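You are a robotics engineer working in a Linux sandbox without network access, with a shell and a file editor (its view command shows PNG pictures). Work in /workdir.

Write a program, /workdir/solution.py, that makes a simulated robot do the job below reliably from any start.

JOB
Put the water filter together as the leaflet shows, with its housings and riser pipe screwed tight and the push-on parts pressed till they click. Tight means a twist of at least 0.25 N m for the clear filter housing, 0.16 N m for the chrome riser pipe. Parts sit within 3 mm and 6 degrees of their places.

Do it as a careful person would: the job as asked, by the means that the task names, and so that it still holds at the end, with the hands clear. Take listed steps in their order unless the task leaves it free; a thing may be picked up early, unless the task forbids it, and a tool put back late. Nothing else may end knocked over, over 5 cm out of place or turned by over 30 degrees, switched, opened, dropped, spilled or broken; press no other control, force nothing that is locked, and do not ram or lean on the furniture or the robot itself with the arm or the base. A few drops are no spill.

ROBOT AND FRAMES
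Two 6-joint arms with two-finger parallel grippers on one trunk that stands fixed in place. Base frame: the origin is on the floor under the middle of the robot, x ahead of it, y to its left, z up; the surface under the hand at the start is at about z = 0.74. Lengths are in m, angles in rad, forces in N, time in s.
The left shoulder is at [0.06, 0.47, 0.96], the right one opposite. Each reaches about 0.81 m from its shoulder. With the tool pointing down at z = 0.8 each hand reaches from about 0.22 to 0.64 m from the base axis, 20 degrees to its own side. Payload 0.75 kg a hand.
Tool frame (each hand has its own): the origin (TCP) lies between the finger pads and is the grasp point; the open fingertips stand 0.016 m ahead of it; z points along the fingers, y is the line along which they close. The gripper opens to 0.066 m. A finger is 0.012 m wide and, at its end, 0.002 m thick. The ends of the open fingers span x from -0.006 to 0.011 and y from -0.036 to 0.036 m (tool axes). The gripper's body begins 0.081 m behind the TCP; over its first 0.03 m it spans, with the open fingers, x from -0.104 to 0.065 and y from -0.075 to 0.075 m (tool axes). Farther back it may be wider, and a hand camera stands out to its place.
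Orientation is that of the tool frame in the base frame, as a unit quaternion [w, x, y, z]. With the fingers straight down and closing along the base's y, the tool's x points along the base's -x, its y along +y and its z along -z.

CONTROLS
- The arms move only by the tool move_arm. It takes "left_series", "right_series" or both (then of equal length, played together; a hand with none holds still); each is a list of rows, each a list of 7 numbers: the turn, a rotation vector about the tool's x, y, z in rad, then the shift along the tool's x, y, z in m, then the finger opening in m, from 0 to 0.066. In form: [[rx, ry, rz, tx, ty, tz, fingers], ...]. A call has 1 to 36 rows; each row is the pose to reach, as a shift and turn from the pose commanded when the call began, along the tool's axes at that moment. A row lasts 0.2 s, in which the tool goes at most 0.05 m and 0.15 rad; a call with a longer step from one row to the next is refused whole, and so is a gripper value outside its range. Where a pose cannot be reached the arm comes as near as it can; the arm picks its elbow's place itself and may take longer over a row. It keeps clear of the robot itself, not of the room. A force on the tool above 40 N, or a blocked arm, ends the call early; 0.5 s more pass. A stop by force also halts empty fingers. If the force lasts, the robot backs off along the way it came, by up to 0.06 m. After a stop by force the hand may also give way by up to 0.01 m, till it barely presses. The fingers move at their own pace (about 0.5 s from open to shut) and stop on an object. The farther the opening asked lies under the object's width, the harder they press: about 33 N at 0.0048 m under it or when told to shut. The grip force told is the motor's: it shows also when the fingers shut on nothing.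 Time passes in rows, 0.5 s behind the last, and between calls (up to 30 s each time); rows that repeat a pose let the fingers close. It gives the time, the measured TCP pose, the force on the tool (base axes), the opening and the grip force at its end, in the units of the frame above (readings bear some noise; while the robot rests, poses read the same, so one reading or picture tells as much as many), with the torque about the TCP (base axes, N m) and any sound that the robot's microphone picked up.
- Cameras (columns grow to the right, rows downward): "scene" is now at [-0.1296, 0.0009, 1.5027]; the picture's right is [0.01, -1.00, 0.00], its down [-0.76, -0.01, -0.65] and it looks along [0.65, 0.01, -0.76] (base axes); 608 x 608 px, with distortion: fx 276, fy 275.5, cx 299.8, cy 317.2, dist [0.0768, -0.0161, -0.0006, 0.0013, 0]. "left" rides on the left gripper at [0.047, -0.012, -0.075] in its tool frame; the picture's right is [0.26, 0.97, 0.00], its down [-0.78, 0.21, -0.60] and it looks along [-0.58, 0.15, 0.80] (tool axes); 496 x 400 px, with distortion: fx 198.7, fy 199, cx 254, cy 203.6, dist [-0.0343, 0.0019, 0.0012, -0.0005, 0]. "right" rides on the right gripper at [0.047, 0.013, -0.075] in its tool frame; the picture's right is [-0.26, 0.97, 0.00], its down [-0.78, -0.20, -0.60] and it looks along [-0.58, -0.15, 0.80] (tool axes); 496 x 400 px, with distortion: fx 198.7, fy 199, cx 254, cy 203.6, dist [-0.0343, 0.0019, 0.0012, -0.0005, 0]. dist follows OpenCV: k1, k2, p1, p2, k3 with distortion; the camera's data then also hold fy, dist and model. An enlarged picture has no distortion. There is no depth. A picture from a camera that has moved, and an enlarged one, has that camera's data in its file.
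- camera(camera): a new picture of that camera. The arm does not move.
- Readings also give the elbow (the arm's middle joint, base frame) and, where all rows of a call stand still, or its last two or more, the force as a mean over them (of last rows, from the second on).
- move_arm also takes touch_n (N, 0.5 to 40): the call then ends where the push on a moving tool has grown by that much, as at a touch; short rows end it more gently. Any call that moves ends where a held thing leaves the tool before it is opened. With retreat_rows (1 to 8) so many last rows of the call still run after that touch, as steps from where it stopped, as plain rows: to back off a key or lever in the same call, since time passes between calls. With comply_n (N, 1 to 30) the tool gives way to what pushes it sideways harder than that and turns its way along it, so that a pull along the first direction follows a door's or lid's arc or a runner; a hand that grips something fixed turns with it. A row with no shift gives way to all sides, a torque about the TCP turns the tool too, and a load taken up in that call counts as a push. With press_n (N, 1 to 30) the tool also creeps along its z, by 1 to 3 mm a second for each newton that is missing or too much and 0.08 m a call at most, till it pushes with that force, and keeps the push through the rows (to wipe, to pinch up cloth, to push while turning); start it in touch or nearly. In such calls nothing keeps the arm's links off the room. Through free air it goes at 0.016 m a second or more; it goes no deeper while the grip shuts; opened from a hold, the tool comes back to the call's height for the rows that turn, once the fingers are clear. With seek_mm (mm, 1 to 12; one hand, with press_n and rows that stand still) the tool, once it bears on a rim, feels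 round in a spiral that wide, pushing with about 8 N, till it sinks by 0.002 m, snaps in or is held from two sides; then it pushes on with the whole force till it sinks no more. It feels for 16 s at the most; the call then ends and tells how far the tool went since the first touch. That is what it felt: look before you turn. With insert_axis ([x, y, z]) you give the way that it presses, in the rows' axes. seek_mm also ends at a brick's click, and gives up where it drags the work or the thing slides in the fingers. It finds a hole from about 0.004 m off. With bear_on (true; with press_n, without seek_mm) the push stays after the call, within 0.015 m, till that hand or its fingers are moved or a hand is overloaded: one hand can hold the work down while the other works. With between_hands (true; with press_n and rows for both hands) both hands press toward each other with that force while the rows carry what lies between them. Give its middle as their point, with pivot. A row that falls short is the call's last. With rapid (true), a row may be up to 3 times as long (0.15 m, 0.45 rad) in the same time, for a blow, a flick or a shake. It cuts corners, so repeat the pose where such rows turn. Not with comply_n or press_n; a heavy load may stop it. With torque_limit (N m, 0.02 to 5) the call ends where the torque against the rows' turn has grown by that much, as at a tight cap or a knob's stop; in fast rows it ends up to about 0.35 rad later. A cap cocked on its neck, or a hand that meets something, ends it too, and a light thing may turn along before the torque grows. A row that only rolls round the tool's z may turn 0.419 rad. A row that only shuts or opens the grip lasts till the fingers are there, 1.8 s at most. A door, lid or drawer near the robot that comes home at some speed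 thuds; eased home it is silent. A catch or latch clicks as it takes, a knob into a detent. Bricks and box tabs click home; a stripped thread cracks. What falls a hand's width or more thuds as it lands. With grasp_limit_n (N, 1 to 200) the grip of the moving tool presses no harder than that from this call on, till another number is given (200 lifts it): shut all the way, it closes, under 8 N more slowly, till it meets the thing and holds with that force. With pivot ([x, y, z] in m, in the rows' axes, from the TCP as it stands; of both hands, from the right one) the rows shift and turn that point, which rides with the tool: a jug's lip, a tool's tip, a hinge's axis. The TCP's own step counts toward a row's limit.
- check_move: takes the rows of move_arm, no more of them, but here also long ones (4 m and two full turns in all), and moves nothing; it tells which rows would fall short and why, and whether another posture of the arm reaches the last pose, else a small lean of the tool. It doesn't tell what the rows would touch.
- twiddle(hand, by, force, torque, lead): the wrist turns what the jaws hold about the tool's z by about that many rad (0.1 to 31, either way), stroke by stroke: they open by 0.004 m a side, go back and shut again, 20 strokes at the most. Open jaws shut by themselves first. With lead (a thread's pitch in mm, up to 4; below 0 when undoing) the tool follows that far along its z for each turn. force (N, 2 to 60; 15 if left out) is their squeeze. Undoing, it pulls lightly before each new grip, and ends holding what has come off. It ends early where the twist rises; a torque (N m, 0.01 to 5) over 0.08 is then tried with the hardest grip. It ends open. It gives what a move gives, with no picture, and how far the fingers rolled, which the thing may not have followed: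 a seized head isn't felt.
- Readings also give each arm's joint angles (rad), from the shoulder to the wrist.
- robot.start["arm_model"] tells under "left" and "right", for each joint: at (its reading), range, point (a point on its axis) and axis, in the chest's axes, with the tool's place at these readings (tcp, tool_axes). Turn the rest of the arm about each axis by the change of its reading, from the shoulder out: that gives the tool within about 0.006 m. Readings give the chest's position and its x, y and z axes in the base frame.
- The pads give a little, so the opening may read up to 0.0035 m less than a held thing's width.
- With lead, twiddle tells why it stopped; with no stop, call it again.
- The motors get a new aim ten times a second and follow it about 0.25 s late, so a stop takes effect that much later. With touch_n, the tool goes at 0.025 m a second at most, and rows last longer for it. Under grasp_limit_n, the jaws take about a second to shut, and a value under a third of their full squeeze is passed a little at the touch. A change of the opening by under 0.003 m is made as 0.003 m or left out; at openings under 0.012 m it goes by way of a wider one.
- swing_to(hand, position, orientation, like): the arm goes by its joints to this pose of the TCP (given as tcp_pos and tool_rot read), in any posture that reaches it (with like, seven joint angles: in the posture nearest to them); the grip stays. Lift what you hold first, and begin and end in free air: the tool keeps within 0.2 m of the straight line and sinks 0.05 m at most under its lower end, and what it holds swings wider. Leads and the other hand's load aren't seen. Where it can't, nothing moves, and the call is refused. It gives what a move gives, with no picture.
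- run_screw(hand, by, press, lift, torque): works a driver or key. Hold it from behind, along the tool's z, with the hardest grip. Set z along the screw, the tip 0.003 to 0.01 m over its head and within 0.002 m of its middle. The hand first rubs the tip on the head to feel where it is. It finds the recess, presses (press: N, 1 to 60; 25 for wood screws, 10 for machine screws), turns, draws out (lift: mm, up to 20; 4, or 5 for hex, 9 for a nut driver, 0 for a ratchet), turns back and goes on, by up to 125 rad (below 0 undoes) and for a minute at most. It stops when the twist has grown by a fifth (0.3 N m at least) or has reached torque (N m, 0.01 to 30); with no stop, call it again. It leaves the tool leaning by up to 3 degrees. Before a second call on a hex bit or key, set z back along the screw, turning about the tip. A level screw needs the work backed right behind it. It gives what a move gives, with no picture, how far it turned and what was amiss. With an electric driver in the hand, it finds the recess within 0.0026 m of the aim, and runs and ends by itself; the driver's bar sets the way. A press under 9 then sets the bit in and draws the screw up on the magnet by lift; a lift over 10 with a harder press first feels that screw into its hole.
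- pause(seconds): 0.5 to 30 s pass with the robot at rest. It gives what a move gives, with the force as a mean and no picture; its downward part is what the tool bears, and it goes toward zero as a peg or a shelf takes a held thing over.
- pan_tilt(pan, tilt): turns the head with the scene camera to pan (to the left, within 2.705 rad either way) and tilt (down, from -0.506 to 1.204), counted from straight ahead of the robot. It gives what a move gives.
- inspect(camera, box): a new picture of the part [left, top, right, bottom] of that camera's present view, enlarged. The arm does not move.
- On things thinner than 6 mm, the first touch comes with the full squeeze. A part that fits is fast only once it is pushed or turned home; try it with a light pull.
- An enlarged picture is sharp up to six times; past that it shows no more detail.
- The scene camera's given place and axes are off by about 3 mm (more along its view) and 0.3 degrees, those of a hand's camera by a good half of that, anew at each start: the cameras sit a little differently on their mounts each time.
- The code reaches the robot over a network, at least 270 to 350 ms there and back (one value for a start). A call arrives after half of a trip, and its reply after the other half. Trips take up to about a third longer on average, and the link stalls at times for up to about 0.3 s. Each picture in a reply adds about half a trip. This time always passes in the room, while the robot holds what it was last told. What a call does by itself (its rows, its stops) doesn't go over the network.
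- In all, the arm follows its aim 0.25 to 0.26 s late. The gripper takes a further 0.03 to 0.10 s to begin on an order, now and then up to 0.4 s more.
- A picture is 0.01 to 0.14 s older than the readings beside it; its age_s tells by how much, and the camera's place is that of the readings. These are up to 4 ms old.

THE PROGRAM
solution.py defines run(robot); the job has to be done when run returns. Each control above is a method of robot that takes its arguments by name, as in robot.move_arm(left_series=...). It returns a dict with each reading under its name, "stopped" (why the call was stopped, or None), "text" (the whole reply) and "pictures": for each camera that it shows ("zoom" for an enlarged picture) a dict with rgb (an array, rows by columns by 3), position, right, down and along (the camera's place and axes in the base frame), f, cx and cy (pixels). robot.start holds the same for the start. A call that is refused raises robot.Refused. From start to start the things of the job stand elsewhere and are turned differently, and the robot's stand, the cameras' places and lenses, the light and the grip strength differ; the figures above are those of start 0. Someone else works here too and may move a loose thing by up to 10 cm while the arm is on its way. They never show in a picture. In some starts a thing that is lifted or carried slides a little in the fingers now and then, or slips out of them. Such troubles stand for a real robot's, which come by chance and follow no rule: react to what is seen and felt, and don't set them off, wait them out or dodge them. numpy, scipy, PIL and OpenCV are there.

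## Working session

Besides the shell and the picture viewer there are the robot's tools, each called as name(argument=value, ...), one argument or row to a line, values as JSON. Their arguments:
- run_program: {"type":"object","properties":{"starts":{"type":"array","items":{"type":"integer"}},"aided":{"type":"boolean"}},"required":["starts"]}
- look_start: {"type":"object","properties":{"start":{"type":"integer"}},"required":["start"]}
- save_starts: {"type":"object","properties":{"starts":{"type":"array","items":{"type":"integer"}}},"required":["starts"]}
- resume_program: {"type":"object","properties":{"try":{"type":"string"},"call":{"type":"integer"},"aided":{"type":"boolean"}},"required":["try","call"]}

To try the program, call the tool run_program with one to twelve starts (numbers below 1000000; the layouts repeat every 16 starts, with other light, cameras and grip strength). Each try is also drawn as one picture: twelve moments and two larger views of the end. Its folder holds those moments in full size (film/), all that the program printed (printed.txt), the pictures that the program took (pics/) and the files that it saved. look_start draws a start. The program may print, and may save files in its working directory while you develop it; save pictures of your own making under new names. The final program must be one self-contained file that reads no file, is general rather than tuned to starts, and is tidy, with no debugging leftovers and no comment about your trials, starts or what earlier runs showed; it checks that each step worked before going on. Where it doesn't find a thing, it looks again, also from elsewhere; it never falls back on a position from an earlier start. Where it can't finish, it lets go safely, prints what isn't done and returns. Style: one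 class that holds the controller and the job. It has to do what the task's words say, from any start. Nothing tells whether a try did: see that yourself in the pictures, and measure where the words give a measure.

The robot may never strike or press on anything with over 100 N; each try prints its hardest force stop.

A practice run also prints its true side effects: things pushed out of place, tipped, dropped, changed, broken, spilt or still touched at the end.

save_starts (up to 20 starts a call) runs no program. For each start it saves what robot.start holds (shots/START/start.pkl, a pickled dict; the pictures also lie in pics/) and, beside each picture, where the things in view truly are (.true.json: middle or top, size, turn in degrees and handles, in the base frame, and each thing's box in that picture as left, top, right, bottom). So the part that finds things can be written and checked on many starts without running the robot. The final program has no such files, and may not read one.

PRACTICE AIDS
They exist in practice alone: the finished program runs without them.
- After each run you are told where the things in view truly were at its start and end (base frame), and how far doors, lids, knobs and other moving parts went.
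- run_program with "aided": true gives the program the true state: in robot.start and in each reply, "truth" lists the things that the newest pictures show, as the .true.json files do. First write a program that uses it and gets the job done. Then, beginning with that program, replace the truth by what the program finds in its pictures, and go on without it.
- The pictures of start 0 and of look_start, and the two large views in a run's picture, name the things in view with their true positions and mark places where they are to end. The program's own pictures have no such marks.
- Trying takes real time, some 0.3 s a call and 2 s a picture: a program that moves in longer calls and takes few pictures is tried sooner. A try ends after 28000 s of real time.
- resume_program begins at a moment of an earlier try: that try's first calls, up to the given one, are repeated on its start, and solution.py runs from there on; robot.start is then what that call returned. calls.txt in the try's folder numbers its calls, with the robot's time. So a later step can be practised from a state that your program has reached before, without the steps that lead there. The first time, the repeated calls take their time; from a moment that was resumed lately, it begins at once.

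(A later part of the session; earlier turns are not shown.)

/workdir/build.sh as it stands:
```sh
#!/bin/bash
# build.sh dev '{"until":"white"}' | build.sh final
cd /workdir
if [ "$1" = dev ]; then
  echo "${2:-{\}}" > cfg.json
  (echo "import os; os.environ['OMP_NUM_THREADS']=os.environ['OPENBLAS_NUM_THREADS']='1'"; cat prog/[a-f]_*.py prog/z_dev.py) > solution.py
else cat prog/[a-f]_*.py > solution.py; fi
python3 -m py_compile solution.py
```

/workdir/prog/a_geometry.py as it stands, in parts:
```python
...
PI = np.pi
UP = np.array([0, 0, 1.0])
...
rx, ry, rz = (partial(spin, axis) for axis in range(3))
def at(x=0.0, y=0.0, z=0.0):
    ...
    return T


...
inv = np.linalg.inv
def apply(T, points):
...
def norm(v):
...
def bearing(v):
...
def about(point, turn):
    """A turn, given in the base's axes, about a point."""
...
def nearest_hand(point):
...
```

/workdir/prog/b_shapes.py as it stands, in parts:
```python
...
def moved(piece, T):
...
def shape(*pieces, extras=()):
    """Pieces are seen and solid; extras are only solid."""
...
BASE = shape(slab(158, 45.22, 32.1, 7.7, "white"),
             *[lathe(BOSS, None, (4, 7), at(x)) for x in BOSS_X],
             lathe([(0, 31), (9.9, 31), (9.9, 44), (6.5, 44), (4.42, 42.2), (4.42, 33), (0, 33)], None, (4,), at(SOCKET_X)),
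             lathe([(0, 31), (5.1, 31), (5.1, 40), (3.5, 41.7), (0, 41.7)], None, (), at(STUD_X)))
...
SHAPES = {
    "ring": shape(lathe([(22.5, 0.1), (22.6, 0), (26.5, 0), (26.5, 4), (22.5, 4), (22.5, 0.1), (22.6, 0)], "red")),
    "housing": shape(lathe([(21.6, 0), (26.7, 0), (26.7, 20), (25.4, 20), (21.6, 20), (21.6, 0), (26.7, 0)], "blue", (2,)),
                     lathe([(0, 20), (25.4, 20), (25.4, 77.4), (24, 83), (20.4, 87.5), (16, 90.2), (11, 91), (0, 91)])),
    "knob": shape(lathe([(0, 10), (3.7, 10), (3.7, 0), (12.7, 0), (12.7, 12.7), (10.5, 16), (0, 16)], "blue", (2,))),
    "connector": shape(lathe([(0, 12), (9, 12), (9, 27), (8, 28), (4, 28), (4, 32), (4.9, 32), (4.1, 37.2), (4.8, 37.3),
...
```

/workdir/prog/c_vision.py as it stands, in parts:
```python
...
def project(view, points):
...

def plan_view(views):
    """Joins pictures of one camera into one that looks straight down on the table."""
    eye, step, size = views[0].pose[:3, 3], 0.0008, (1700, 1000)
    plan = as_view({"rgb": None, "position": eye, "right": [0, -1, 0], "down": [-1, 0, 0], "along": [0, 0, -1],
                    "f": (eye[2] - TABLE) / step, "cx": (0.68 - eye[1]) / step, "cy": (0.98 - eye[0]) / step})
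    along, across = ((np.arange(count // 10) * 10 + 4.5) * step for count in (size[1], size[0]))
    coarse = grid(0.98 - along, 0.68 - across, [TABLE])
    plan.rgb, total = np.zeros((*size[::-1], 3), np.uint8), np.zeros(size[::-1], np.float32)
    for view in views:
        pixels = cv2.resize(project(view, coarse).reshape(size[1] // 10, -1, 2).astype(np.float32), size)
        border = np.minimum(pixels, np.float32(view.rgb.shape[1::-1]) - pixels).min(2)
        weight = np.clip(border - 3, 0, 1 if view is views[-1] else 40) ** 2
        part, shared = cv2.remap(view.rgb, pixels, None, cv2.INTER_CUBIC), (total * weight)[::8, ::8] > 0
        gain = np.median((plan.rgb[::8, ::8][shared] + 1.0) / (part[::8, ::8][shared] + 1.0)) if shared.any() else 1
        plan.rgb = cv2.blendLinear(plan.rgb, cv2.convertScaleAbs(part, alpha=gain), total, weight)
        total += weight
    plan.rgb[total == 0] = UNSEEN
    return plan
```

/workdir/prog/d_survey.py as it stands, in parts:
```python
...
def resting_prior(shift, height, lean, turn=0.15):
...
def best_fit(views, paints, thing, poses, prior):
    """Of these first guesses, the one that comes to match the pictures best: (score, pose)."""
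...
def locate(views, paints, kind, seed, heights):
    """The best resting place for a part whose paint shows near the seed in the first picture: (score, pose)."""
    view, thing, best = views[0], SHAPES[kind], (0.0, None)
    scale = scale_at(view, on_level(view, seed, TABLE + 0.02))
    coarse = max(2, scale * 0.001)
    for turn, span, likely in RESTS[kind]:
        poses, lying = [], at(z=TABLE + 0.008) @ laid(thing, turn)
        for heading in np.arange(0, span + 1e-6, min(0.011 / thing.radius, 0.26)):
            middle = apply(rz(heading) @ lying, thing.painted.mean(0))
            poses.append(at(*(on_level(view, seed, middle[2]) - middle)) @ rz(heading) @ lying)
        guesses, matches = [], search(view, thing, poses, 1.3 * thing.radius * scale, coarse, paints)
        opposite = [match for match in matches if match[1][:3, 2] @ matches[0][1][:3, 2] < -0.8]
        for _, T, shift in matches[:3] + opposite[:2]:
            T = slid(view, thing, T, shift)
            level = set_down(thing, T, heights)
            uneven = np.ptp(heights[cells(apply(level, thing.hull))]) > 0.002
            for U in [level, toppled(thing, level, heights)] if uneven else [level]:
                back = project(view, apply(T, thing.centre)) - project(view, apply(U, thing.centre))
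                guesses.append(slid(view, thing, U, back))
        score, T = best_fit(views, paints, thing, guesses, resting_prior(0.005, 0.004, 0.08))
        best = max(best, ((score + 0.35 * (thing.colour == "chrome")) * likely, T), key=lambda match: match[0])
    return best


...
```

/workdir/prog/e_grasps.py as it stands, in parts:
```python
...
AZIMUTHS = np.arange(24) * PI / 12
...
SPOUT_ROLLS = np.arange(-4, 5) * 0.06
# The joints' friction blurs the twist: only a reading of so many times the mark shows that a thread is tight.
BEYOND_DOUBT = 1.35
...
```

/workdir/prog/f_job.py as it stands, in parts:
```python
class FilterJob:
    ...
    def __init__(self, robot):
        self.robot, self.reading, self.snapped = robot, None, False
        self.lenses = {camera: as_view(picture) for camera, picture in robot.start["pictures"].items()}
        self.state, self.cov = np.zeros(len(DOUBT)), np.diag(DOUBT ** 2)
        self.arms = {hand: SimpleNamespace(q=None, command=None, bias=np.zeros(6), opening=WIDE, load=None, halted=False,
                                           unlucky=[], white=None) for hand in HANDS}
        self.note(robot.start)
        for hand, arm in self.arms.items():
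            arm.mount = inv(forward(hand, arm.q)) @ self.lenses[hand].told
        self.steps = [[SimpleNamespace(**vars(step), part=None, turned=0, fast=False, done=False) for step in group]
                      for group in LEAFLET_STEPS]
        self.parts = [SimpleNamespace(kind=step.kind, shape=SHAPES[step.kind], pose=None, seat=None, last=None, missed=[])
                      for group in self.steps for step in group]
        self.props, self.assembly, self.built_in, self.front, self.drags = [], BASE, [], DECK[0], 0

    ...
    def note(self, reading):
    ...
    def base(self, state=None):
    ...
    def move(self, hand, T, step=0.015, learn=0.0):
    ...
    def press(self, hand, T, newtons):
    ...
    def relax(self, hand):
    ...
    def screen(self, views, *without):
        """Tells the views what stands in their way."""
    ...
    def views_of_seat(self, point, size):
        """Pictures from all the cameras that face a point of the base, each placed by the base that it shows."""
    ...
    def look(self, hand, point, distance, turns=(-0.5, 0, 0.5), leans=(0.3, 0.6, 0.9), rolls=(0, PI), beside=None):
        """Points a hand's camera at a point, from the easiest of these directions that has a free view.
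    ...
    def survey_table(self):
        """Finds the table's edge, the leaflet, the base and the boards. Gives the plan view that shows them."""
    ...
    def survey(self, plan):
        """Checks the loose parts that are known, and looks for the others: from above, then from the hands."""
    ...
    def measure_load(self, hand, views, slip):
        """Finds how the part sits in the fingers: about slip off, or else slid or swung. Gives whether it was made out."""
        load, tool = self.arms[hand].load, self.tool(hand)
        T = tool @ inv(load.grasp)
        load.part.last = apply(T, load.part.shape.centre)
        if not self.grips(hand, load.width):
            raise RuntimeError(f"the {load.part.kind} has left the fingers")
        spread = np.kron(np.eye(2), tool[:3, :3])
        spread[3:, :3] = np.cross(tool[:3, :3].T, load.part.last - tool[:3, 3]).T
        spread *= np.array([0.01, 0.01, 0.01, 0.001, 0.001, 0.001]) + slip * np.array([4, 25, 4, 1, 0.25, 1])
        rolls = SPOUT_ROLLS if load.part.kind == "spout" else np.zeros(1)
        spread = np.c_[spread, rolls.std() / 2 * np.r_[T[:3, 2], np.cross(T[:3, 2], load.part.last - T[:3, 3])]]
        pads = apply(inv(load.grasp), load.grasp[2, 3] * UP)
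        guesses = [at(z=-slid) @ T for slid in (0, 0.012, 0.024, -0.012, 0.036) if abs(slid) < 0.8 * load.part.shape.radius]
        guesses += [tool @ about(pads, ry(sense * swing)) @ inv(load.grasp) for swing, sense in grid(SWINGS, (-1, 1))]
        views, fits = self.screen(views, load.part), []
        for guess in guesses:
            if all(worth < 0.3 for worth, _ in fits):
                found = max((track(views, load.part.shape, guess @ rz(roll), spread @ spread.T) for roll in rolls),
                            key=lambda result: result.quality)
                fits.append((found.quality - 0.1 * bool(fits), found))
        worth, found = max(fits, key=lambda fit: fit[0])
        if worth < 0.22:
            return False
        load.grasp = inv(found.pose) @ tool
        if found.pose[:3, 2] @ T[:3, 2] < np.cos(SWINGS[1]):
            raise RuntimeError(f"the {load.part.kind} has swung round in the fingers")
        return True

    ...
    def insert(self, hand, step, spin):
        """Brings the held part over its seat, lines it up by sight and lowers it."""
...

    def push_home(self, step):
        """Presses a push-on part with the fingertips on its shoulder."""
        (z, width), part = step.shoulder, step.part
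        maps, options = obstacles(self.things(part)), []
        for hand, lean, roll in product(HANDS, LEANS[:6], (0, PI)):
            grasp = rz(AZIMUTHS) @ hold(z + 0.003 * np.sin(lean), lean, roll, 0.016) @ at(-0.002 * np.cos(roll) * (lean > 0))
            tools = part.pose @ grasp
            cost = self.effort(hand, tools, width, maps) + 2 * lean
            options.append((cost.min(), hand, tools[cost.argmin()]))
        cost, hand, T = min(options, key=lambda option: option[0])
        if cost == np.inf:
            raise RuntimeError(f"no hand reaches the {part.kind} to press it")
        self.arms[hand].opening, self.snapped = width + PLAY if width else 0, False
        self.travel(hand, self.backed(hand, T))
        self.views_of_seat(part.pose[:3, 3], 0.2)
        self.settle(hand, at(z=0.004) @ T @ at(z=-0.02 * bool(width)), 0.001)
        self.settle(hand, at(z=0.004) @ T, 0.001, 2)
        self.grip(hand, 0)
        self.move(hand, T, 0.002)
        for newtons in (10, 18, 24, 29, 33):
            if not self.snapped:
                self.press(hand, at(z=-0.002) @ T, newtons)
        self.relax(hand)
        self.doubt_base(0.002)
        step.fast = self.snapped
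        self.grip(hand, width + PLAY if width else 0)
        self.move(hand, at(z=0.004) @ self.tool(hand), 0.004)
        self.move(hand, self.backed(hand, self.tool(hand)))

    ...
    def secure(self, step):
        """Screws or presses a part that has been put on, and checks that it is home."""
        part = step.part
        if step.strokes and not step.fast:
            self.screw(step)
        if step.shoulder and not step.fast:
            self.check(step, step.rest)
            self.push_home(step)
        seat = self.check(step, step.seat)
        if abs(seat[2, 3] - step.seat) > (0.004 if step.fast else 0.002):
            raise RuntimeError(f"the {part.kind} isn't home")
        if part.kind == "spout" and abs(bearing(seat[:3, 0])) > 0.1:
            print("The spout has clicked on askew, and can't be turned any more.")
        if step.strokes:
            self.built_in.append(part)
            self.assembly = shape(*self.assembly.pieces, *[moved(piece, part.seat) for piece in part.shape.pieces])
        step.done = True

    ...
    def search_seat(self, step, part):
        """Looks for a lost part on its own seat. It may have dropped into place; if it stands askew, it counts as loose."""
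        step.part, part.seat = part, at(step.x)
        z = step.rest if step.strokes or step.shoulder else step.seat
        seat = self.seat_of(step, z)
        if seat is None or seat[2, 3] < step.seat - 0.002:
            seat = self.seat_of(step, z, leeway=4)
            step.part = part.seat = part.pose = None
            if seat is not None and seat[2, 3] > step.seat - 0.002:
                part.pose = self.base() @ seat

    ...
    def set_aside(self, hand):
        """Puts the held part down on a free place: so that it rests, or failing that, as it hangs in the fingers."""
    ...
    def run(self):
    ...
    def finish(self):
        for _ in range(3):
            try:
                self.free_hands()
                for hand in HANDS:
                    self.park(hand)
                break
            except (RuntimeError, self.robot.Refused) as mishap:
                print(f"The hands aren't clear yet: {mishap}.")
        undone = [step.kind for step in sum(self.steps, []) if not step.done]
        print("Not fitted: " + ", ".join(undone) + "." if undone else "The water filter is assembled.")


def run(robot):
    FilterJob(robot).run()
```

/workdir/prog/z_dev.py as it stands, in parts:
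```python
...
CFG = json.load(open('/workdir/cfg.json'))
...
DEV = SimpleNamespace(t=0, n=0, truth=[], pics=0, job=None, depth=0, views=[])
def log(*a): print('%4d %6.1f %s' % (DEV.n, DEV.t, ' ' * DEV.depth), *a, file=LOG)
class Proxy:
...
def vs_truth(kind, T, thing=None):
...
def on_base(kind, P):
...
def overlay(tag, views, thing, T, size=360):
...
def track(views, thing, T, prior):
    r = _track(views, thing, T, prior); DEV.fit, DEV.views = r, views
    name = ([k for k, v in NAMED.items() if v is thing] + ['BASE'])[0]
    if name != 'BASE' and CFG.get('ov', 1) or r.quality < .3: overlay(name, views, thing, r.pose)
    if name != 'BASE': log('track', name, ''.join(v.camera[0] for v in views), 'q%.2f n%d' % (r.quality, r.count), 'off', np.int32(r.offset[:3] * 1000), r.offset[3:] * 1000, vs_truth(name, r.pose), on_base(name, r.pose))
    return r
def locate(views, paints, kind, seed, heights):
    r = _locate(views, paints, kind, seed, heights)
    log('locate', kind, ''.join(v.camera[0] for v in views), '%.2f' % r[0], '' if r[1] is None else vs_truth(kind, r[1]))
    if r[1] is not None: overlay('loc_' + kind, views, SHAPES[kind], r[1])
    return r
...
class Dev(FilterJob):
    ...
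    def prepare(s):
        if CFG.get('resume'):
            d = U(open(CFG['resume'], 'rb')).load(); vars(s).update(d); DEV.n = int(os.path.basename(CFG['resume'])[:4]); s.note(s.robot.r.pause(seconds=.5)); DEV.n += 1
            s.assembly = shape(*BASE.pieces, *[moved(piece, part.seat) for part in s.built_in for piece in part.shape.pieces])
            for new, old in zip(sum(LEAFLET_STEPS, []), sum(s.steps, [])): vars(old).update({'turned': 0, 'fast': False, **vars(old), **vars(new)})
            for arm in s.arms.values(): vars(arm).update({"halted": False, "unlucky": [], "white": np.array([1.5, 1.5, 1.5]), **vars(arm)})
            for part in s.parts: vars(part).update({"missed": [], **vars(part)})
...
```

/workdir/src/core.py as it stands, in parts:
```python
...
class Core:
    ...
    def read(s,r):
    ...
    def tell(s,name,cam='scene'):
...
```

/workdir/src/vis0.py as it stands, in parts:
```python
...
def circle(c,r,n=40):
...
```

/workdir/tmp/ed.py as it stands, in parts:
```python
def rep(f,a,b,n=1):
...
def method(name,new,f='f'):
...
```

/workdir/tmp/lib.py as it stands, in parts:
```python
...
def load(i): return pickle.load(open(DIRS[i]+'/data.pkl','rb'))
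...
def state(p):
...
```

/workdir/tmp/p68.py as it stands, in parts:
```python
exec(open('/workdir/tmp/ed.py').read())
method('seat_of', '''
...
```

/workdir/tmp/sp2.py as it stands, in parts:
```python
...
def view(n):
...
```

View /workdir/tmp/m.png

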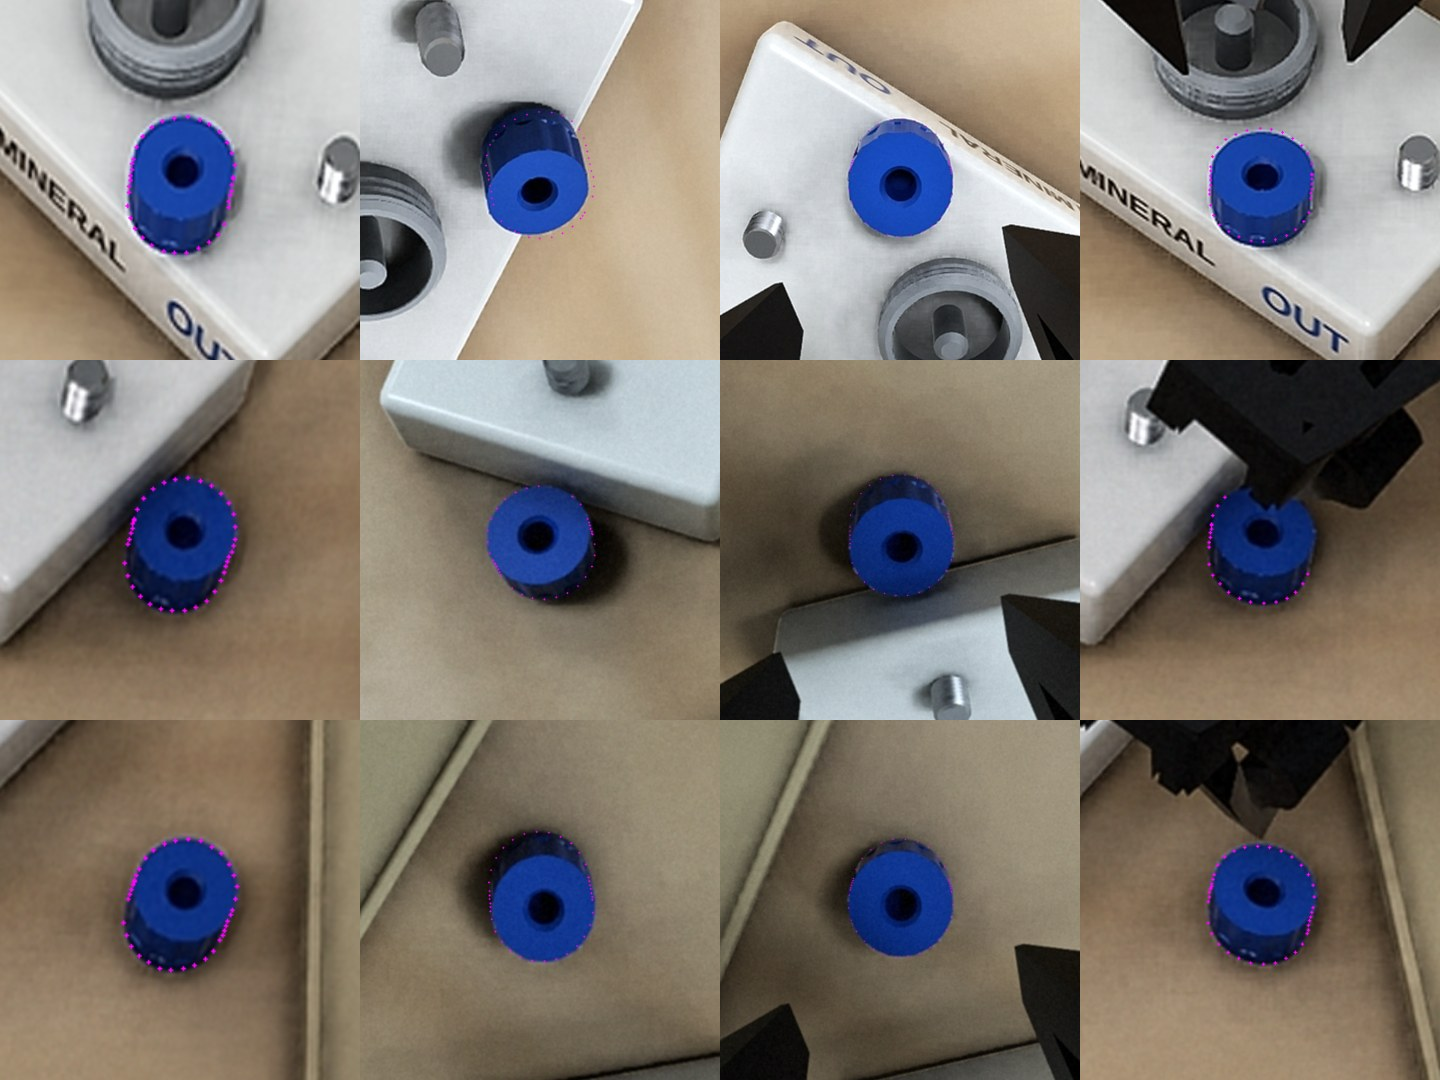

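```bash
cd /workdir && cat > tmp/p70.py <<'EOF'
exec(open('/workdir/tmp/ed.py').read())
rep('c', '''def plan_view(views):''', '''def track_rolled(views, thing, T, prior, rolls):
    """The best of several fits, each begun with the shape turned about its axis by one of these angles."""
    return max((track(views, thing, T @ rz(roll), prior) for roll in rolls), key=lambda result: result.quality)


def plan_view(views):''')
rep('f', '''                found = max((track(views, load.part.shape, guess @ rz(roll), spread @ spread.T) for roll in rolls),
                            key=lambda result: result.quality)
''', '''                found = track_rolled(views, load.part.shape, guess, spread @ spread.T, rolls)
''')
method('seat_of', '''
    def fit_at_seat(self, step, leeway=1):
        """Where a part is on the base, if the cameras see it on its seat. Else None.

        With more leeway it may stand askew there. Till it clicks, the spout leans a little and may swivel.
        """
        part, swivels = step.part, step.kind == "spout" and not step.fast
        leeway, rolls = max(leeway, 1.7 * swivels), np.r_[SPOUT_ROLLS, AZIMUTHS] if step.kind == "spout" else [0]
        views = self.screen(self.views_of_seat(apply(self.base() @ part.seat, part.shape.centre / 2), 0.2), part)
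        prior = resting_prior(0.0015 * leeway, 0.003, 0.03 * leeway)
        found = track_rolled(views, part.shape, self.base() @ part.seat, prior, rolls)
        seat = inv(self.base()) @ found.pose
        upright = norm(seat[:2, 3] - [step.x, 0]) < 0.0028 * leeway and seat[2, 2] > np.cos(0.09 * leeway)
        swivelled = swivels and leeway < ASKEW and abs(bearing(seat[:3, 0])) > 0.2
        return seat if found.quality > 0.25 and upright and not swivelled else None

    def seat_of(self, step, z, leeway=1):
        """Like fit_at_seat, for a part with its foot near the height z; if need be, a hand takes a closer look."""
        step.part.seat[2, 3] = z
        seat = self.fit_at_seat(step, leeway)
        if seat is None:
            point = apply(self.base() @ step.part.seat, step.part.shape.centre / 2)
            self.look(nearest_hand(point), point, 0.2, leans=(0.6, 0.9))
            seat = self.fit_at_seat(step, leeway)
        return seat
''')
rep('f', 'self.seat_of(step, z, leeway=4)', 'self.seat_of(step, z, ASKEW)')
rep('e', '''# The joints' friction blurs''', '''# A part that stands askew on its seat may be so many times as far off as one that sits well.
ASKEW = 4
# The joints' friction blurs''')
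rep('f', '''        self.move(hand, T, 0.002)
        for newtons in (10, 18, 24, 29, 33):
            if not self.snapped:
                self.press(hand, at(z=-0.002) @ T, newtons)
''', '''        for newtons in (2, 10, 14, 18, 22, 26, 30, 33):
            if not self.snapped:
                self.press(hand, at(z=-0.002) @ T, newtons)
            if not self.snapped and part.kind == "spout":
                T = self.square_up(step) @ T
                self.press(hand, at(z=-0.002) @ T, newtons)
''')
rep('f', '''    def push_home(self, step):''', '''    def square_up(self, step):
        """The turn about the riser that makes the spout point the right way, as far as the cameras can tell."""
        seat = self.fit_at_seat(step, ASKEW)
        skew = 0.0 if seat is None else np.clip(bearing(seat[:3, 0]), -0.3, 0.3)
        return about(apply(self.base(), np.array([step.x, 0, 0])), rz(-skew))

    def push_home(self, step):''')
rep('f', '''            print("The spout has clicked on askew, and can't be turned any more.")''', '''            self.flaws.append("the spout has clicked on askew")''')
rep('f', '''self.robot, self.reading, self.snapped = robot, None, False''', '''self.robot, self.reading, self.snapped, self.flaws = robot, None, False, []''')
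rep('f', '''        undone = [step.kind for step in sum(self.steps, []) if not step.done]
        print("Not fitted: " + ''', '''        undone = self.flaws + [f"the {step.kind} isn't fitted" for step in sum(self.steps, []) if not step.done]
        print("Not done: " + ''')
rep('d', '''def locate(views, paints, kind, seed, heights):''', '''def right_way_up(view, T):
    """A standing knob's outline is much the same either way up: the dark hole in its foot tells which it is."""
    centre = SHAPES["knob"].centre
    circles = apply(T, centre) + centre + np.array([0.0015, 0.008])[:, None, None] * circle(np.arange(12) * PI / 6)
    middle, face = np.median(cv2.remap(view.rgb, np.float32(project(view, circles)), None, cv2.INTER_LINEAR)[..., 2], 1)
    return T if (middle < 0.65 * face) == (T[2, 2] < 0) else T @ about(centre, ry(PI))


def locate(views, paints, kind, seed, heights):''')
rep('d', '''        score, T = best_fit(views, paints, thing, guesses, resting_prior(0.005, 0.004, 0.08))
''', '''        score, T = best_fit(views, paints, thing, guesses, resting_prior(0.005, 0.004, 0.08))
        if kind == "knob" and T is not None and abs(T[2, 2]) > 0.9:
            T = right_way_up(view, T)
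''')
rep('z', "vars(s).update(d);", "vars(s).update({'flaws': [], **d});")
rep('z', "if name != 'BASE' and CFG.get('ov', 1) or r.quality < .3: overlay(name, views, thing, r.pose)\n    if name != 'BASE':", "if getattr(DEV, 'mute', 0): return r\n    if name != 'BASE' and CFG.get('ov', 1) or r.quality < .3: overlay(name, views, thing, r.pose)\n    if name != 'BASE':")
rep('z', "def locate(views, paints, kind, seed, heights):", '''_rolled = track_rolled
def track_rolled(views, thing, T, prior, rolls):
    DEV.mute = len(rolls) > 1; r = _rolled(views, thing, T, prior, rolls)
    if DEV.mute: S = inv(DEV.job.base()) @ r.pose; log('track spout', ''.join(v.camera[0] for v in views), 'q%.2f' % r.quality, 'yaw %.1f' % np.degrees(bearing(S[:3, 0])), vs_truth('spout', r.pose), on_base('spout', r.pose)); overlay('spout', views, thing, r.pose)
    DEV.mute = 0; return r
def locate(views, paints, kind, seed, heights):''')
EOF
python tmp/p70.py && cat > tmp/e45.py <<'EOF'
def experiment(s):
    s.prepare = lambda: None; CFG['until'] = 'knob'
    lower, did = s.lower, []
    def bad(hand, step, seat):
        if did: return lower(hand, step, seat)
        did.append(1); load = s.arms[hand].load
        T = at(z=step.rest) @ seat @ rz(CFG['yaw']) @ load.grasp
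        s.move(hand, T, .003); s.press(hand, T, 4); s.relax(hand)
        if CFG.get('tilt'):
            T = seat @ at(z=step.rest + .001) @ about(.005 * UP, ry(CFG['tilt'])) @ load.grasp; s.move(hand, T, .003); s.press(hand, T, 14); s.relax(hand)
        return True
    s.lower = bad
    s.run()
EOF
./build.sh dev '{"exp":"/workdir/tmp/e45.py","mis":2,"resume":"/workdir/runs/069_start17/st/0294.pkl","yaw":0.12}'; ls runs/069_start17/st runs/068_start33/st; sed -n '/def push_home/,/def plan_strokes/p' prog/f_job.py | tail -22
```

```text
runs/068_start33/st:
0076.pkl
0136.pkl
0195.pkl

runs/069_start17/st:
0068.pkl
0201.pkl
0294.pkl
0354.pkl
        if cost == np.inf:
            raise RuntimeError(f"no hand reaches the {part.kind} to press it")
        self.arms[hand].opening, self.snapped = width + PLAY if width else 0, False
        self.travel(hand, self.backed(hand, T))
        self.views_of_seat(part.pose[:3, 3], 0.2)
        self.settle(hand, at(z=0.004) @ T @ at(z=-0.02 * bool(width)), 0.001)
        self.settle(hand, at(z=0.004) @ T, 0.001, 2)
        self.grip(hand, 0)
        for newtons in (2, 10, 14, 18, 22, 26, 30, 33):
            if not self.snapped:
                self.press(hand, at(z=-0.002) @ T, newtons)
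            if not self.snapped and part.kind == "spout":
                T = self.square_up(step) @ T
                self.press(hand, at(z=-0.002) @ T, newtons)
        self.relax(hand)
        self.doubt_base(0.002)
        step.fast = self.snapped
        self.grip(hand, width + PLAY if width else 0)
        self.move(hand, at(z=0.004) @ self.tool(hand), 0.004)
        self.move(hand, self.backed(hand, self.tool(hand)))

    def plan_strokes(self, part, how):
```

resume_program(
  try="069_start17",
  call=294,
  aided=true,
)

```text
start 17: the program ran to its end; ended at 775 s after 63 calls; force stops 0; side effects: none; picture: runs/070_start17/film.png
truly, at the start (base frame, m): white filter base middle [0.467, -0.016, 0.764], turned -135.0 degrees; red seal ring middle [0.321, 0.396, 0.757], turned 83.0 degrees; white sediment cartridge middle [0.503, -0.252, 0.788], turned 8.0 degrees; red seal ring middle [0.312, 0.318, 0.757], turned 83.0 degrees; black carbon cartridge middle [0.521, -0.413, 0.788], turned 126.0 degrees; red seal ring middle [0.303, 0.241, 0.757], turned 83.0 degrees; green mineral cartridge middle [0.568, -0.279, 0.78], turned 73.0 degrees; clear filter housing middle [0.45, 0.381, 0.793], turned 83.0 degrees; clear filter housing middle [0.441, 0.303, 0.793], turned 83.0 degrees; clear filter housing middle [0.432, 0.226, 0.793], turned 83.0 degrees; chrome riser pipe middle [0.281, -0.374, 0.759], turned 74.0 degrees; chrome swivel spout middle [0.316, -0.474, 0.749], turned 27.0 degrees; blue tap knob middle [0.442, -0.231, 0.756], turned -51.0 degrees; orange hose connector middle [0.426, -0.477, 0.749], turned 134.0 degrees; green housing board middle [0.382, 0.31, 0.747], turned -97.0 degrees; beige cartridge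 board middle [0.399, -0.324, 0.751], turned -91.0 degrees
truly, at the end (base frame, m): white filter base middle [0.466, -0.018, 0.764], turned -135.0 degrees; red seal ring middle [0.321, 0.396, 0.757], turned 83.0 degrees; white sediment cartridge middle [0.503, -0.252, 0.788], turned 8.0 degrees; red seal ring middle [0.312, 0.318, 0.757], turned 83.0 degrees; black carbon cartridge middle [0.521, -0.413, 0.788], turned 126.0 degrees; red seal ring middle [0.303, 0.241, 0.757], turned 83.0 degrees; green mineral cartridge middle [0.568, -0.279, 0.78], turned 73.0 degrees; clear filter housing middle [0.45, 0.381, 0.793], turned 83.0 degrees; clear filter housing middle [0.441, 0.303, 0.793], turned 83.0 degrees; clear filter housing middle [0.432, 0.226, 0.793], turned 83.0 degrees; chrome riser pipe middle [0.369, -0.116, 0.814], turned -53.0 degrees; chrome swivel spout middle [0.351, -0.1, 0.865], turned -132.0 degrees; blue tap knob middle [0.442, -0.231, 0.756], turned -51.0 degrees; orange hose connector middle [0.426, -0.477, 0.749], turned 134.0 degrees; beige cartridge board middle [0.399, -0.324, 0.751], turned -91.0 degrees; water filter leaflet middle [0.764, -0.065, 0.873], turned -80.0 degrees
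```

```bash
cd /workdir; grep -v sight runs/070_start17/log.txt | cut -c1-150
```

```text
 295    0.0  === ADVANCE spout cpu 1
 295    0.0  PLAN spout 0.138 right 0.2 lean0.0d az1.8 z24 spin 0.00  0.9s
 295    0.0  take 
 298  633.7   track spout rs q0.50 n113 off [-10  24   0] [ 0.6 -1.1 -1. ] d=[ 0.5 -0.4 -0.8] tilt 4/6 [128. -22. 124.] t6 y-22
 305  644.1   closein 4 dFz [-0.6  0.7 -0.1] F [-4.7 -3.8  1.5] miss [ 0.3 -0.2 -0.3]
 306  645.4   grip 0.0227 32.9
 307  647.2  insert right spout 0.0
 314  656.5   track spout slr q0.41 yaw 0.6 d=[ 0.3 -0.8 -0.4] tilt 1/3 [139. -24. 153.] t3 y0
 318  665.2   track spout slr q0.38 yaw -0.7 d=[ 0.6 -0.7 -0.8] tilt 0/1 [136. -25. 145.] t1 y0
 325  681.7   press 4 dz [ 0.6 -0.7 -2.4] F [5.3 5.  9.5] op 0.0227
 329  687.1  secure spout
 329  687.1   seat_of spout 0.1085
 332  687.1    track spout slr q0.45 yaw 6.5 d=[0.3 0.  0.7] tilt 4/6 [141. -25. 124.] t6 y6
 332  687.1   push_home spout
 339  716.3    grip 0.0057 32.8
 340  718.1    press 2 dz [1.1 0.8 4.7] F [ 1.3  1.5 15.5] op 0.0057
 343  718.1    track spout slr q0.47 yaw 6.4 d=[ 0.8  0.1 -0.1] tilt 5/7 [140. -24. 124.] t7 y6
 344  745.0    press 2 dz [1.3 0.3 4.4] F [-4.5 -5.6 10. ] op 0.0057
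 345  747.0    press 10 dz [1.3 0.4 4.1] F [-3.5 -3.8 18.3] op 0.0057
 348  747.0    track spout slr q0.44 yaw 2.0 d=[0.2 0.4 0.3] tilt 5/6 [138. -23. 124.] t6 y2
 349  765.7    press 10 dz [0.4 0.2 2.5] F [-1.5 -1.2 19.8] op 0.0057
 350  767.6    HEARD snap
 350  767.6    press 14 dz [ 0.5 -1.6  0.3] F [-3.7 -4.7 19.4] op 0.0057
 354  773.0   seat_of spout 0.1065
 357  773.0    track spout slr q0.49 yaw 2.4 d=[ 0.2  0.  -0.6] tilt 1/0 [139. -23. 125.] t0 y2
 357  773.0  === ADVANCE knob cpu 88 ([0.466, -0.018, 0.764], -135.0)
 357  773.0  until
 357  773.0  END cpu 88 mem 181 undone ['knob']
```

```bash
cd /workdir && python - <<'EOF'
exec(open('/workdir/tmp/ed.py').read())
rep('f', '''        for newtons in (2, 10, 14,''', '''        self.move(hand, T, 0.002)
        for newtons in (2, 10, 14,''')
EOF
./build.sh dev '{"exp":"/workdir/tmp/e45.py","mis":2,"resume":"/workdir/runs/069_start17/st/0294.pkl","yaw":0.7,"tilt":-0.3}'
```

```text
(no output)
```

resume_program(
  try="069_start17",
  call=294,
  aided=true,
)

```text
start 17: the program ran to its end; ended at 814 s after 75 calls; force stops 0; side effects: none; picture: runs/071_start17/film.png
truly, at the start (base frame, m): white filter base middle [0.467, -0.016, 0.764], turned -135.0 degrees; red seal ring middle [0.321, 0.396, 0.757], turned 83.0 degrees; white sediment cartridge middle [0.503, -0.252, 0.788], turned 8.0 degrees; red seal ring middle [0.312, 0.318, 0.757], turned 83.0 degrees; black carbon cartridge middle [0.521, -0.413, 0.788], turned 126.0 degrees; red seal ring middle [0.303, 0.241, 0.757], turned 83.0 degrees; green mineral cartridge middle [0.568, -0.279, 0.78], turned 73.0 degrees; clear filter housing middle [0.45, 0.381, 0.793], turned 83.0 degrees; clear filter housing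 middle [0.441, 0.303, 0.793], turned 83.0 degrees; clear filter housing middle [0.432, 0.226, 0.793], turned 83.0 degrees; chrome riser pipe middle [0.281, -0.374, 0.759], turned 74.0 degrees; chrome swivel spout middle [0.316, -0.474, 0.749], turned 27.0 degrees; blue tap knob middle [0.442, -0.231, 0.756], turned -51.0 degrees; orange hose connector middle [0.426, -0.477, 0.749], turned 134.0 degrees; green housing board middle [0.382, 0.31, 0.747], turned -97.0 degrees; beige cartridge board middle [0.399, -0.324, 0.751], turned -91.0 degrees
truly, at the end (base frame, m): white filter base middle [0.466, -0.018, 0.764], turned -135.0 degrees; red seal ring middle [0.321, 0.396, 0.757], turned 83.0 degrees; white sediment cartridge middle [0.503, -0.252, 0.788], turned 8.0 degrees; red seal ring middle [0.312, 0.318, 0.757], turned 83.0 degrees; black carbon cartridge middle [0.521, -0.413, 0.788], turned 126.0 degrees; red seal ring middle [0.303, 0.241, 0.757], turned 83.0 degrees; green mineral cartridge middle [0.568, -0.279, 0.78], turned 73.0 degrees; clear filter housing middle [0.45, 0.381, 0.793], turned 83.0 degrees; clear filter housing middle [0.441, 0.303, 0.793], turned 83.0 degrees; clear filter housing middle [0.432, 0.226, 0.793], turned 83.0 degrees; chrome riser pipe middle [0.369, -0.116, 0.814], turned -53.0 degrees; chrome swivel spout middle [0.351, -0.1, 0.865], turned -133.0 degrees; blue tap knob middle [0.442, -0.231, 0.756], turned -51.0 degrees; orange hose connector middle [0.426, -0.477, 0.749], turned 134.0 degrees; beige cartridge board middle [0.399, -0.324, 0.751], turned -91.0 degrees; water filter leaflet middle [0.764, -0.065, 0.873], turned -80.0 degrees
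```

```bash
cd /workdir; grep -v "sight\|locate\|large\|track [rhwbgck]" runs/071_start17/log.txt | cut -c1-130 | tail -n +10; cat > tmp/e46.py <<'EOF'
def experiment(s):
    s.prepare = lambda: None
    knob = [p for p in s.parts if p.kind == 'knob'][0]; knob.pose = None
    s.survey(s.survey_table())
    def stop(hand, step, seat): s.set_aside(hand); raise KeyboardInterrupt
    s.lower = stop
    s.run()
EOF
./build.sh dev '{"exp":"/workdir/tmp/e46.py","mis":4,"resume":"/workdir/runs/068_start33/st/0195.pkl"}'
```

```text
 321  665.0   track spout slr q0.35 yaw -0.4 d=[ 1.4 -0.5 -0.9] tilt 0/2 [140. -24. 143.] t2 y0
 326  684.7   press 4 dz [ 0.8 -0.9 -2.2] F [-3.3 -4.5  6.6] op 0.0227
 329  690.2   press 14 dz [-0.2 -0.5 -0.7] F [-3.  -3.9 18.3] op 0.0235
 333  695.7  secure spout
 333  695.7   seat_of spout 0.1085
 336  695.7    track spout slr q0.46 yaw 7.1 d=[ 0.1 -0.3  0.4] tilt 4/6 [141. -25. 124.] t6 y6
 336  695.7   push_home spout
 345  729.1    grip 0.0057 33.2
 347  732.2    press 2 dz [1.7 0.9 4.2] F [ 0.5  0.6 17.1] op 0.0057
 350  732.2    track spout slr q0.48 yaw 7.2 d=[0.6 0.3 0. ] tilt 7/8 [140. -24. 124.] t8 y6
 351  750.9    press 2 dz [1.5 0.5 4.2] F [-5.3 -5.5 10.6] op 0.0057
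 352  752.8    press 10 dz [1.2 0.7 3.2] F [-3.2 -3.5 16.4] op 0.0057
 355  752.8    track spout slr q0.46 yaw 1.7 d=[ 0.9 -0.4 -0. ] tilt 6/7 [138. -25. 124.] t7 y2
 356  778.8    press 10 dz [1.3 0.5 2. ] F [-0.6 -0.1 19.6] op 0.0057
 357  780.7    press 14 dz [1.2 0.5 1.7] F [-1.4 -2.4 22.9] op 0.0057
 360  780.7    track spout slr q0.47 yaw 1.8 d=[ 1.  -0.4  0. ] tilt 5/6 [138. -25. 124.] t6 y2
 361  804.2    press 14 dz [ 1.1 -0.2  1.4] F [-3.  -3.5 23. ] op 0.0057
 362  806.0    HEARD snap
 362  806.0    press 18 dz [ 0.5 -1.9  0.5] F [-6.5 -7.5 24.1] op 0.0057
 366  811.8   seat_of spout 0.1065
 369  811.8    track spout slr q0.47 yaw 1.0 d=[ 0.5  0.5 -0.4] tilt 1/0 [139. -23. 125.] t0 y2
 369  811.8  === ADVANCE knob cpu 112 ([0.466, -0.018, 0.764], -135.0)
 369  811.8  until
 369  811.8  END cpu 112 mem 182 undone ['knob']
```

resume_program(
  try="068_start33",
  call=195,
  aided=true,
)

```text
start 33: the program ran to its end; ended at 485 s after 64 calls; force stops 0; side effects: none; picture: runs/072_start33/film.png
truly, at the start (base frame, m): white filter base middle [0.467, -0.016, 0.764], turned -135.0 degrees; red seal ring middle [0.321, 0.396, 0.757], turned 83.0 degrees; white sediment cartridge middle [0.503, -0.252, 0.788], turned 8.0 degrees; red seal ring middle [0.312, 0.318, 0.757], turned 83.0 degrees; black carbon cartridge middle [0.521, -0.413, 0.788], turned 126.0 degrees; red seal ring middle [0.303, 0.241, 0.757], turned 83.0 degrees; green mineral cartridge middle [0.568, -0.279, 0.78], turned 73.0 degrees; clear filter housing middle [0.45, 0.381, 0.793], turned 83.0 degrees; clear filter housing middle [0.441, 0.303, 0.793], turned 83.0 degrees; clear filter housing middle [0.432, 0.226, 0.793], turned 83.0 degrees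; chrome riser pipe middle [0.281, -0.374, 0.759], turned 74.0 degrees; chrome swivel spout middle [0.316, -0.474, 0.749], turned 27.0 degrees; blue tap knob middle [0.442, -0.231, 0.756], turned -51.0 degrees; orange hose connector middle [0.426, -0.477, 0.749], turned 134.0 degrees; green housing board middle [0.382, 0.31, 0.747], turned -97.0 degrees; beige cartridge board middle [0.399, -0.324, 0.751], turned -91.0 degrees
truly, at the end (base frame, m): white filter base middle [0.467, -0.016, 0.764], turned -135.0 degrees; red seal ring middle [0.321, 0.396, 0.757], turned 83.0 degrees; white sediment cartridge middle [0.504, -0.252, 0.788], turned 7.0 degrees; red seal ring middle [0.312, 0.318, 0.757], turned 83.0 degrees; black carbon cartridge middle [0.521, -0.413, 0.788], turned 125.0 degrees; red seal ring middle [0.303, 0.241, 0.757], turned 83.0 degrees; green mineral cartridge middle [0.568, -0.279, 0.78], turned 73.0 degrees; clear filter housing middle [0.45, 0.381, 0.793], turned 83.0 degrees; clear filter housing middle [0.441, 0.303, 0.793], turned 83.0 degrees; clear filter housing middle [0.432, 0.226, 0.793], turned 83.0 degrees; chrome riser pipe middle [0.284, -0.373, 0.759], turned 12.0 degrees; chrome swivel spout middle [0.316, -0.474, 0.749], turned 27.0 degrees; blue tap knob middle [0.463, 0.491, 0.753], turned 150.0 degrees; orange hose connector middle [0.426, -0.477, 0.749], turned 134.0 degrees; green housing board middle [0.382, 0.31, 0.747], turned -97.0 degrees; beige cartridge board middle [0.4, -0.323, 0.751], turned -91.0 degrees
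```

```bash
cd /workdir; grep -v "sight\|large\|track [rhwbgcs]" runs/072_start33/log.txt | cut -c1-140 | head -50
```

```text
 206  364.2  survey 
 208  379.1   locate knob sr 2.81 d=[-0.3  0.5  3.1] tilt 179/180
 208  379.1  === ADVANCE knob cpu 9 ([0.467, -0.016, 0.764], -135.0)
 208  379.1  PLAN knob 0.138 right 16.9 lean2.4d az-2.1 z-2 spin 2.09 rest 11.6s
 208  379.1  take 
 211  396.4   track knob rs q0.46 n27 off [-23 -19   0] [-1.3  1.1 -2. ] d=[-1.6  1.6  1. ] tilt 178/180 
 217  405.2   closein 4 dFz [ 1.4 -0.6  0.6] F [-3.9 -7.2  3.2] miss [ 0.6 -0.2 -0.3]
 218  406.5   grip 0.0246 29.1
 219  408.3  put_down right 
 222  414.8   track knob rs q0.51 n30 off [3 0 0] [-0.3  0.9 -0.8] d=[0.  0.9 1. ] tilt 89/89 
 225  420.4   press 3.0 dz [1.1 0.8 1.8] F [-3.8 -5.3  8.1] op 0.0244
 225  420.4   creep 1 [ 1.1  0.8 -1.2] F [-3.8 -5.3  8.1]
 228  424.8  === ADVANCE knob cpu 22 ([0.467, -0.016, 0.764], -135.0)
 228  424.8  PLAN knob 0.138 left 0.8 lean1.0u az-2.1 z11 spin 2.62  0.3s
 228  424.8  take 
 232  436.4   track knob ls q0.56 n43 off [42  0 23] [2.9 2.1 0.3] d=[1.6 1.3 0. ] tilt 87/90 
 237  444.0   closein 4 dFz [0.4 0.2 0.8] F [-4.5  4.2  4.8] miss [-1.   1.1 -0.1]
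 238  445.2   grip 0.0244 29.1
 239  447.0  insert left knob 2.617993877991495
 244  457.9   track knob slr q0.53 n37 off [40 -8  0] [ 0.2  0.2 -0.1] d=[-0.2 -0.1  0.3] tilt 2/2 [138.   1. 171.] t2 y76
 248  461.8   track knob slr q0.46 n38 off [0 1 0] [-0.1 -0.6 -0. ] d=[-0.6 -0.2 -0.1] tilt 0/1 [138.   1. 157.] t1 y76
 249  465.6   set_aside left
 249  465.6    put_down left 
 252  474.0     track knob ls q0.55 n31 off [-75  43   0] [-0.1 -0.1 -0.1] d=[1.7 0.8 0.6] tilt 95/90 
 256  481.0     press 3.0 dz [0.4 0.3 2.9] F [-10.3  -0.4  14.7] op 0.0244
 256  481.0     creep 1 [ 0.4  0.3 -0.1] F [-10.3  -0.4  14.7]
 259  485.2  until
 259  485.2  END cpu 26 mem 226 undone ['knob']
```

save_starts(
  starts=[129],
)

```text
shots/129: start.pkl, pics/000_scene.true.json, pics/000_right.true.json, pics/000_left.true.json
```

```bash
cd /workdir && ls shots/129 && python - <<'EOF'
exec(open('/workdir/tmp/ed.py').read())
rep('z', "def run(robot):\n", "def run(robot):\n    if CFG.get('fresh'):\n        start = pickle.load(open(CFG['fresh'], 'rb')); init = Proxy.__init__\n        def patched(s, robot): init(s, robot); s.start = start\n        Proxy.__init__ = patched\n")
EOF
cat > tmp/e47.py <<'EOF'
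def experiment(s):
    s.note(s.robot.pause(seconds=.5)); s.state[:3] = .462, -.011, np.radians(-132)
    for step, part in list(zip(sum(s.steps, []), s.parts))[:-1]:
        step.part, part.seat = part, at(step.x, 0, step.seat)
        step.done = step.fast = step.kind != 'spout'
        if step.strokes: s.built_in.append(part)
    s.assembly = shape(*BASE.pieces, *[moved(piece, part.seat) for part in s.built_in for piece in part.shape.pieces])
    s.run()
EOF
./build.sh dev '{"exp":"/workdir/tmp/e47.py","mis":4,"fresh":"/workdir/shots/129/start.pkl"}' && cd tmp && python - <<'EOF'
import pickle,sys
sys.path.insert(0,'/workdir'); import solution as S
st=pickle.load(open('/workdir/shots/129/start.pkl','rb'))
class R:
    start={}; Refused=KeyError
    def pause(s,**k): return {**st,'text':''}
    def swing_to(s,**k): raise KeyboardInterrupt
S.run(R()); print(open('log.txt').read()[-400:])
EOF
```

```text
pics
start.pkl
   1    0.0  resync left [0. 0. 0. 0. 0. 0.]
   1    0.0  until
   1    0.0  END cpu 1 mem 120 undone ['spout', 'knob']
```

resume_program(
  try="067_start129",
  call=1063,
  aided=true,
)

```text
start 129: the program ran to its end; ended at 2363 s after 184 calls; force stops 0; side effects: none; picture: runs/074_start129/film.png
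truly, at the start (base frame, m): white filter base middle [0.467, -0.016, 0.764], turned -135.0 degrees; red seal ring middle [0.321, 0.396, 0.757], turned 83.0 degrees; white sediment cartridge middle [0.503, -0.252, 0.788], turned 8.0 degrees; red seal ring middle [0.312, 0.318, 0.757], turned 83.0 degrees; black carbon cartridge middle [0.521, -0.413, 0.788], turned 126.0 degrees; red seal ring middle [0.303, 0.241, 0.757], turned 83.0 degrees; green mineral cartridge middle [0.568, -0.279, 0.78], turned 73.0 degrees; clear filter housing middle [0.45, 0.381, 0.793], turned 83.0 degrees; clear filter housing middle [0.441, 0.303, 0.793], turned 83.0 degrees; clear filter housing middle [0.432, 0.226, 0.793], turned 83.0 degrees; chrome riser pipe middle [0.281, -0.374, 0.759], turned 74.0 degrees; chrome swivel spout middle [0.316, -0.474, 0.749], turned 27.0 degrees; blue tap knob middle [0.442, -0.231, 0.756], turned -51.0 degrees; orange hose connector middle [0.426, -0.477, 0.749], turned 134.0 degrees; green housing board middle [0.381, 0.31, 0.747], turned -97.0 degrees; beige cartridge board middle [0.399, -0.324, 0.751], turned -91.0 degrees
truly, at the end (base frame, m): white filter base middle [0.462, -0.011, 0.764], turned -132.0 degrees; red seal ring middle [0.463, -0.011, 0.772], turned -21.0 degrees; white sediment cartridge middle [0.515, 0.047, 0.81], turned 115.0 degrees; red seal ring middle [0.515, 0.046, 0.772], turned -6.0 degrees; black carbon cartridge middle [0.462, -0.011, 0.81], turned 114.0 degrees; red seal ring middle [0.409, -0.069, 0.772], turned 24.0 degrees; green mineral cartridge middle [0.409, -0.069, 0.81], turned -13.0 degrees; clear filter housing middle [0.515, 0.047, 0.819], turned 23.0 degrees; clear filter housing middle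 [0.41, -0.069, 0.819], turned 157.0 degrees; clear filter housing middle [0.462, -0.011, 0.819], turned -9.0 degrees; chrome riser pipe middle [0.369, -0.113, 0.814], turned -46.0 degrees; chrome swivel spout middle [0.352, -0.097, 0.865], turned -133.0 degrees; blue tap knob middle [0.369, -0.113, 0.882], turned -138.0 degrees; orange hose connector middle [0.554, 0.09, 0.794], turned -119.0 degrees
Trying again: the spout isn't on its seat.
The water filter is assembled.
```

```bash
cd /workdir; grep -v "sight\|locate\|large\|track [rhwbgc]\|cal \|resync" runs/073_start129/log.txt | cut -c1-130 | head -70
```

```text
grep: runs/073_start129/log.txt: No such file or directory
```

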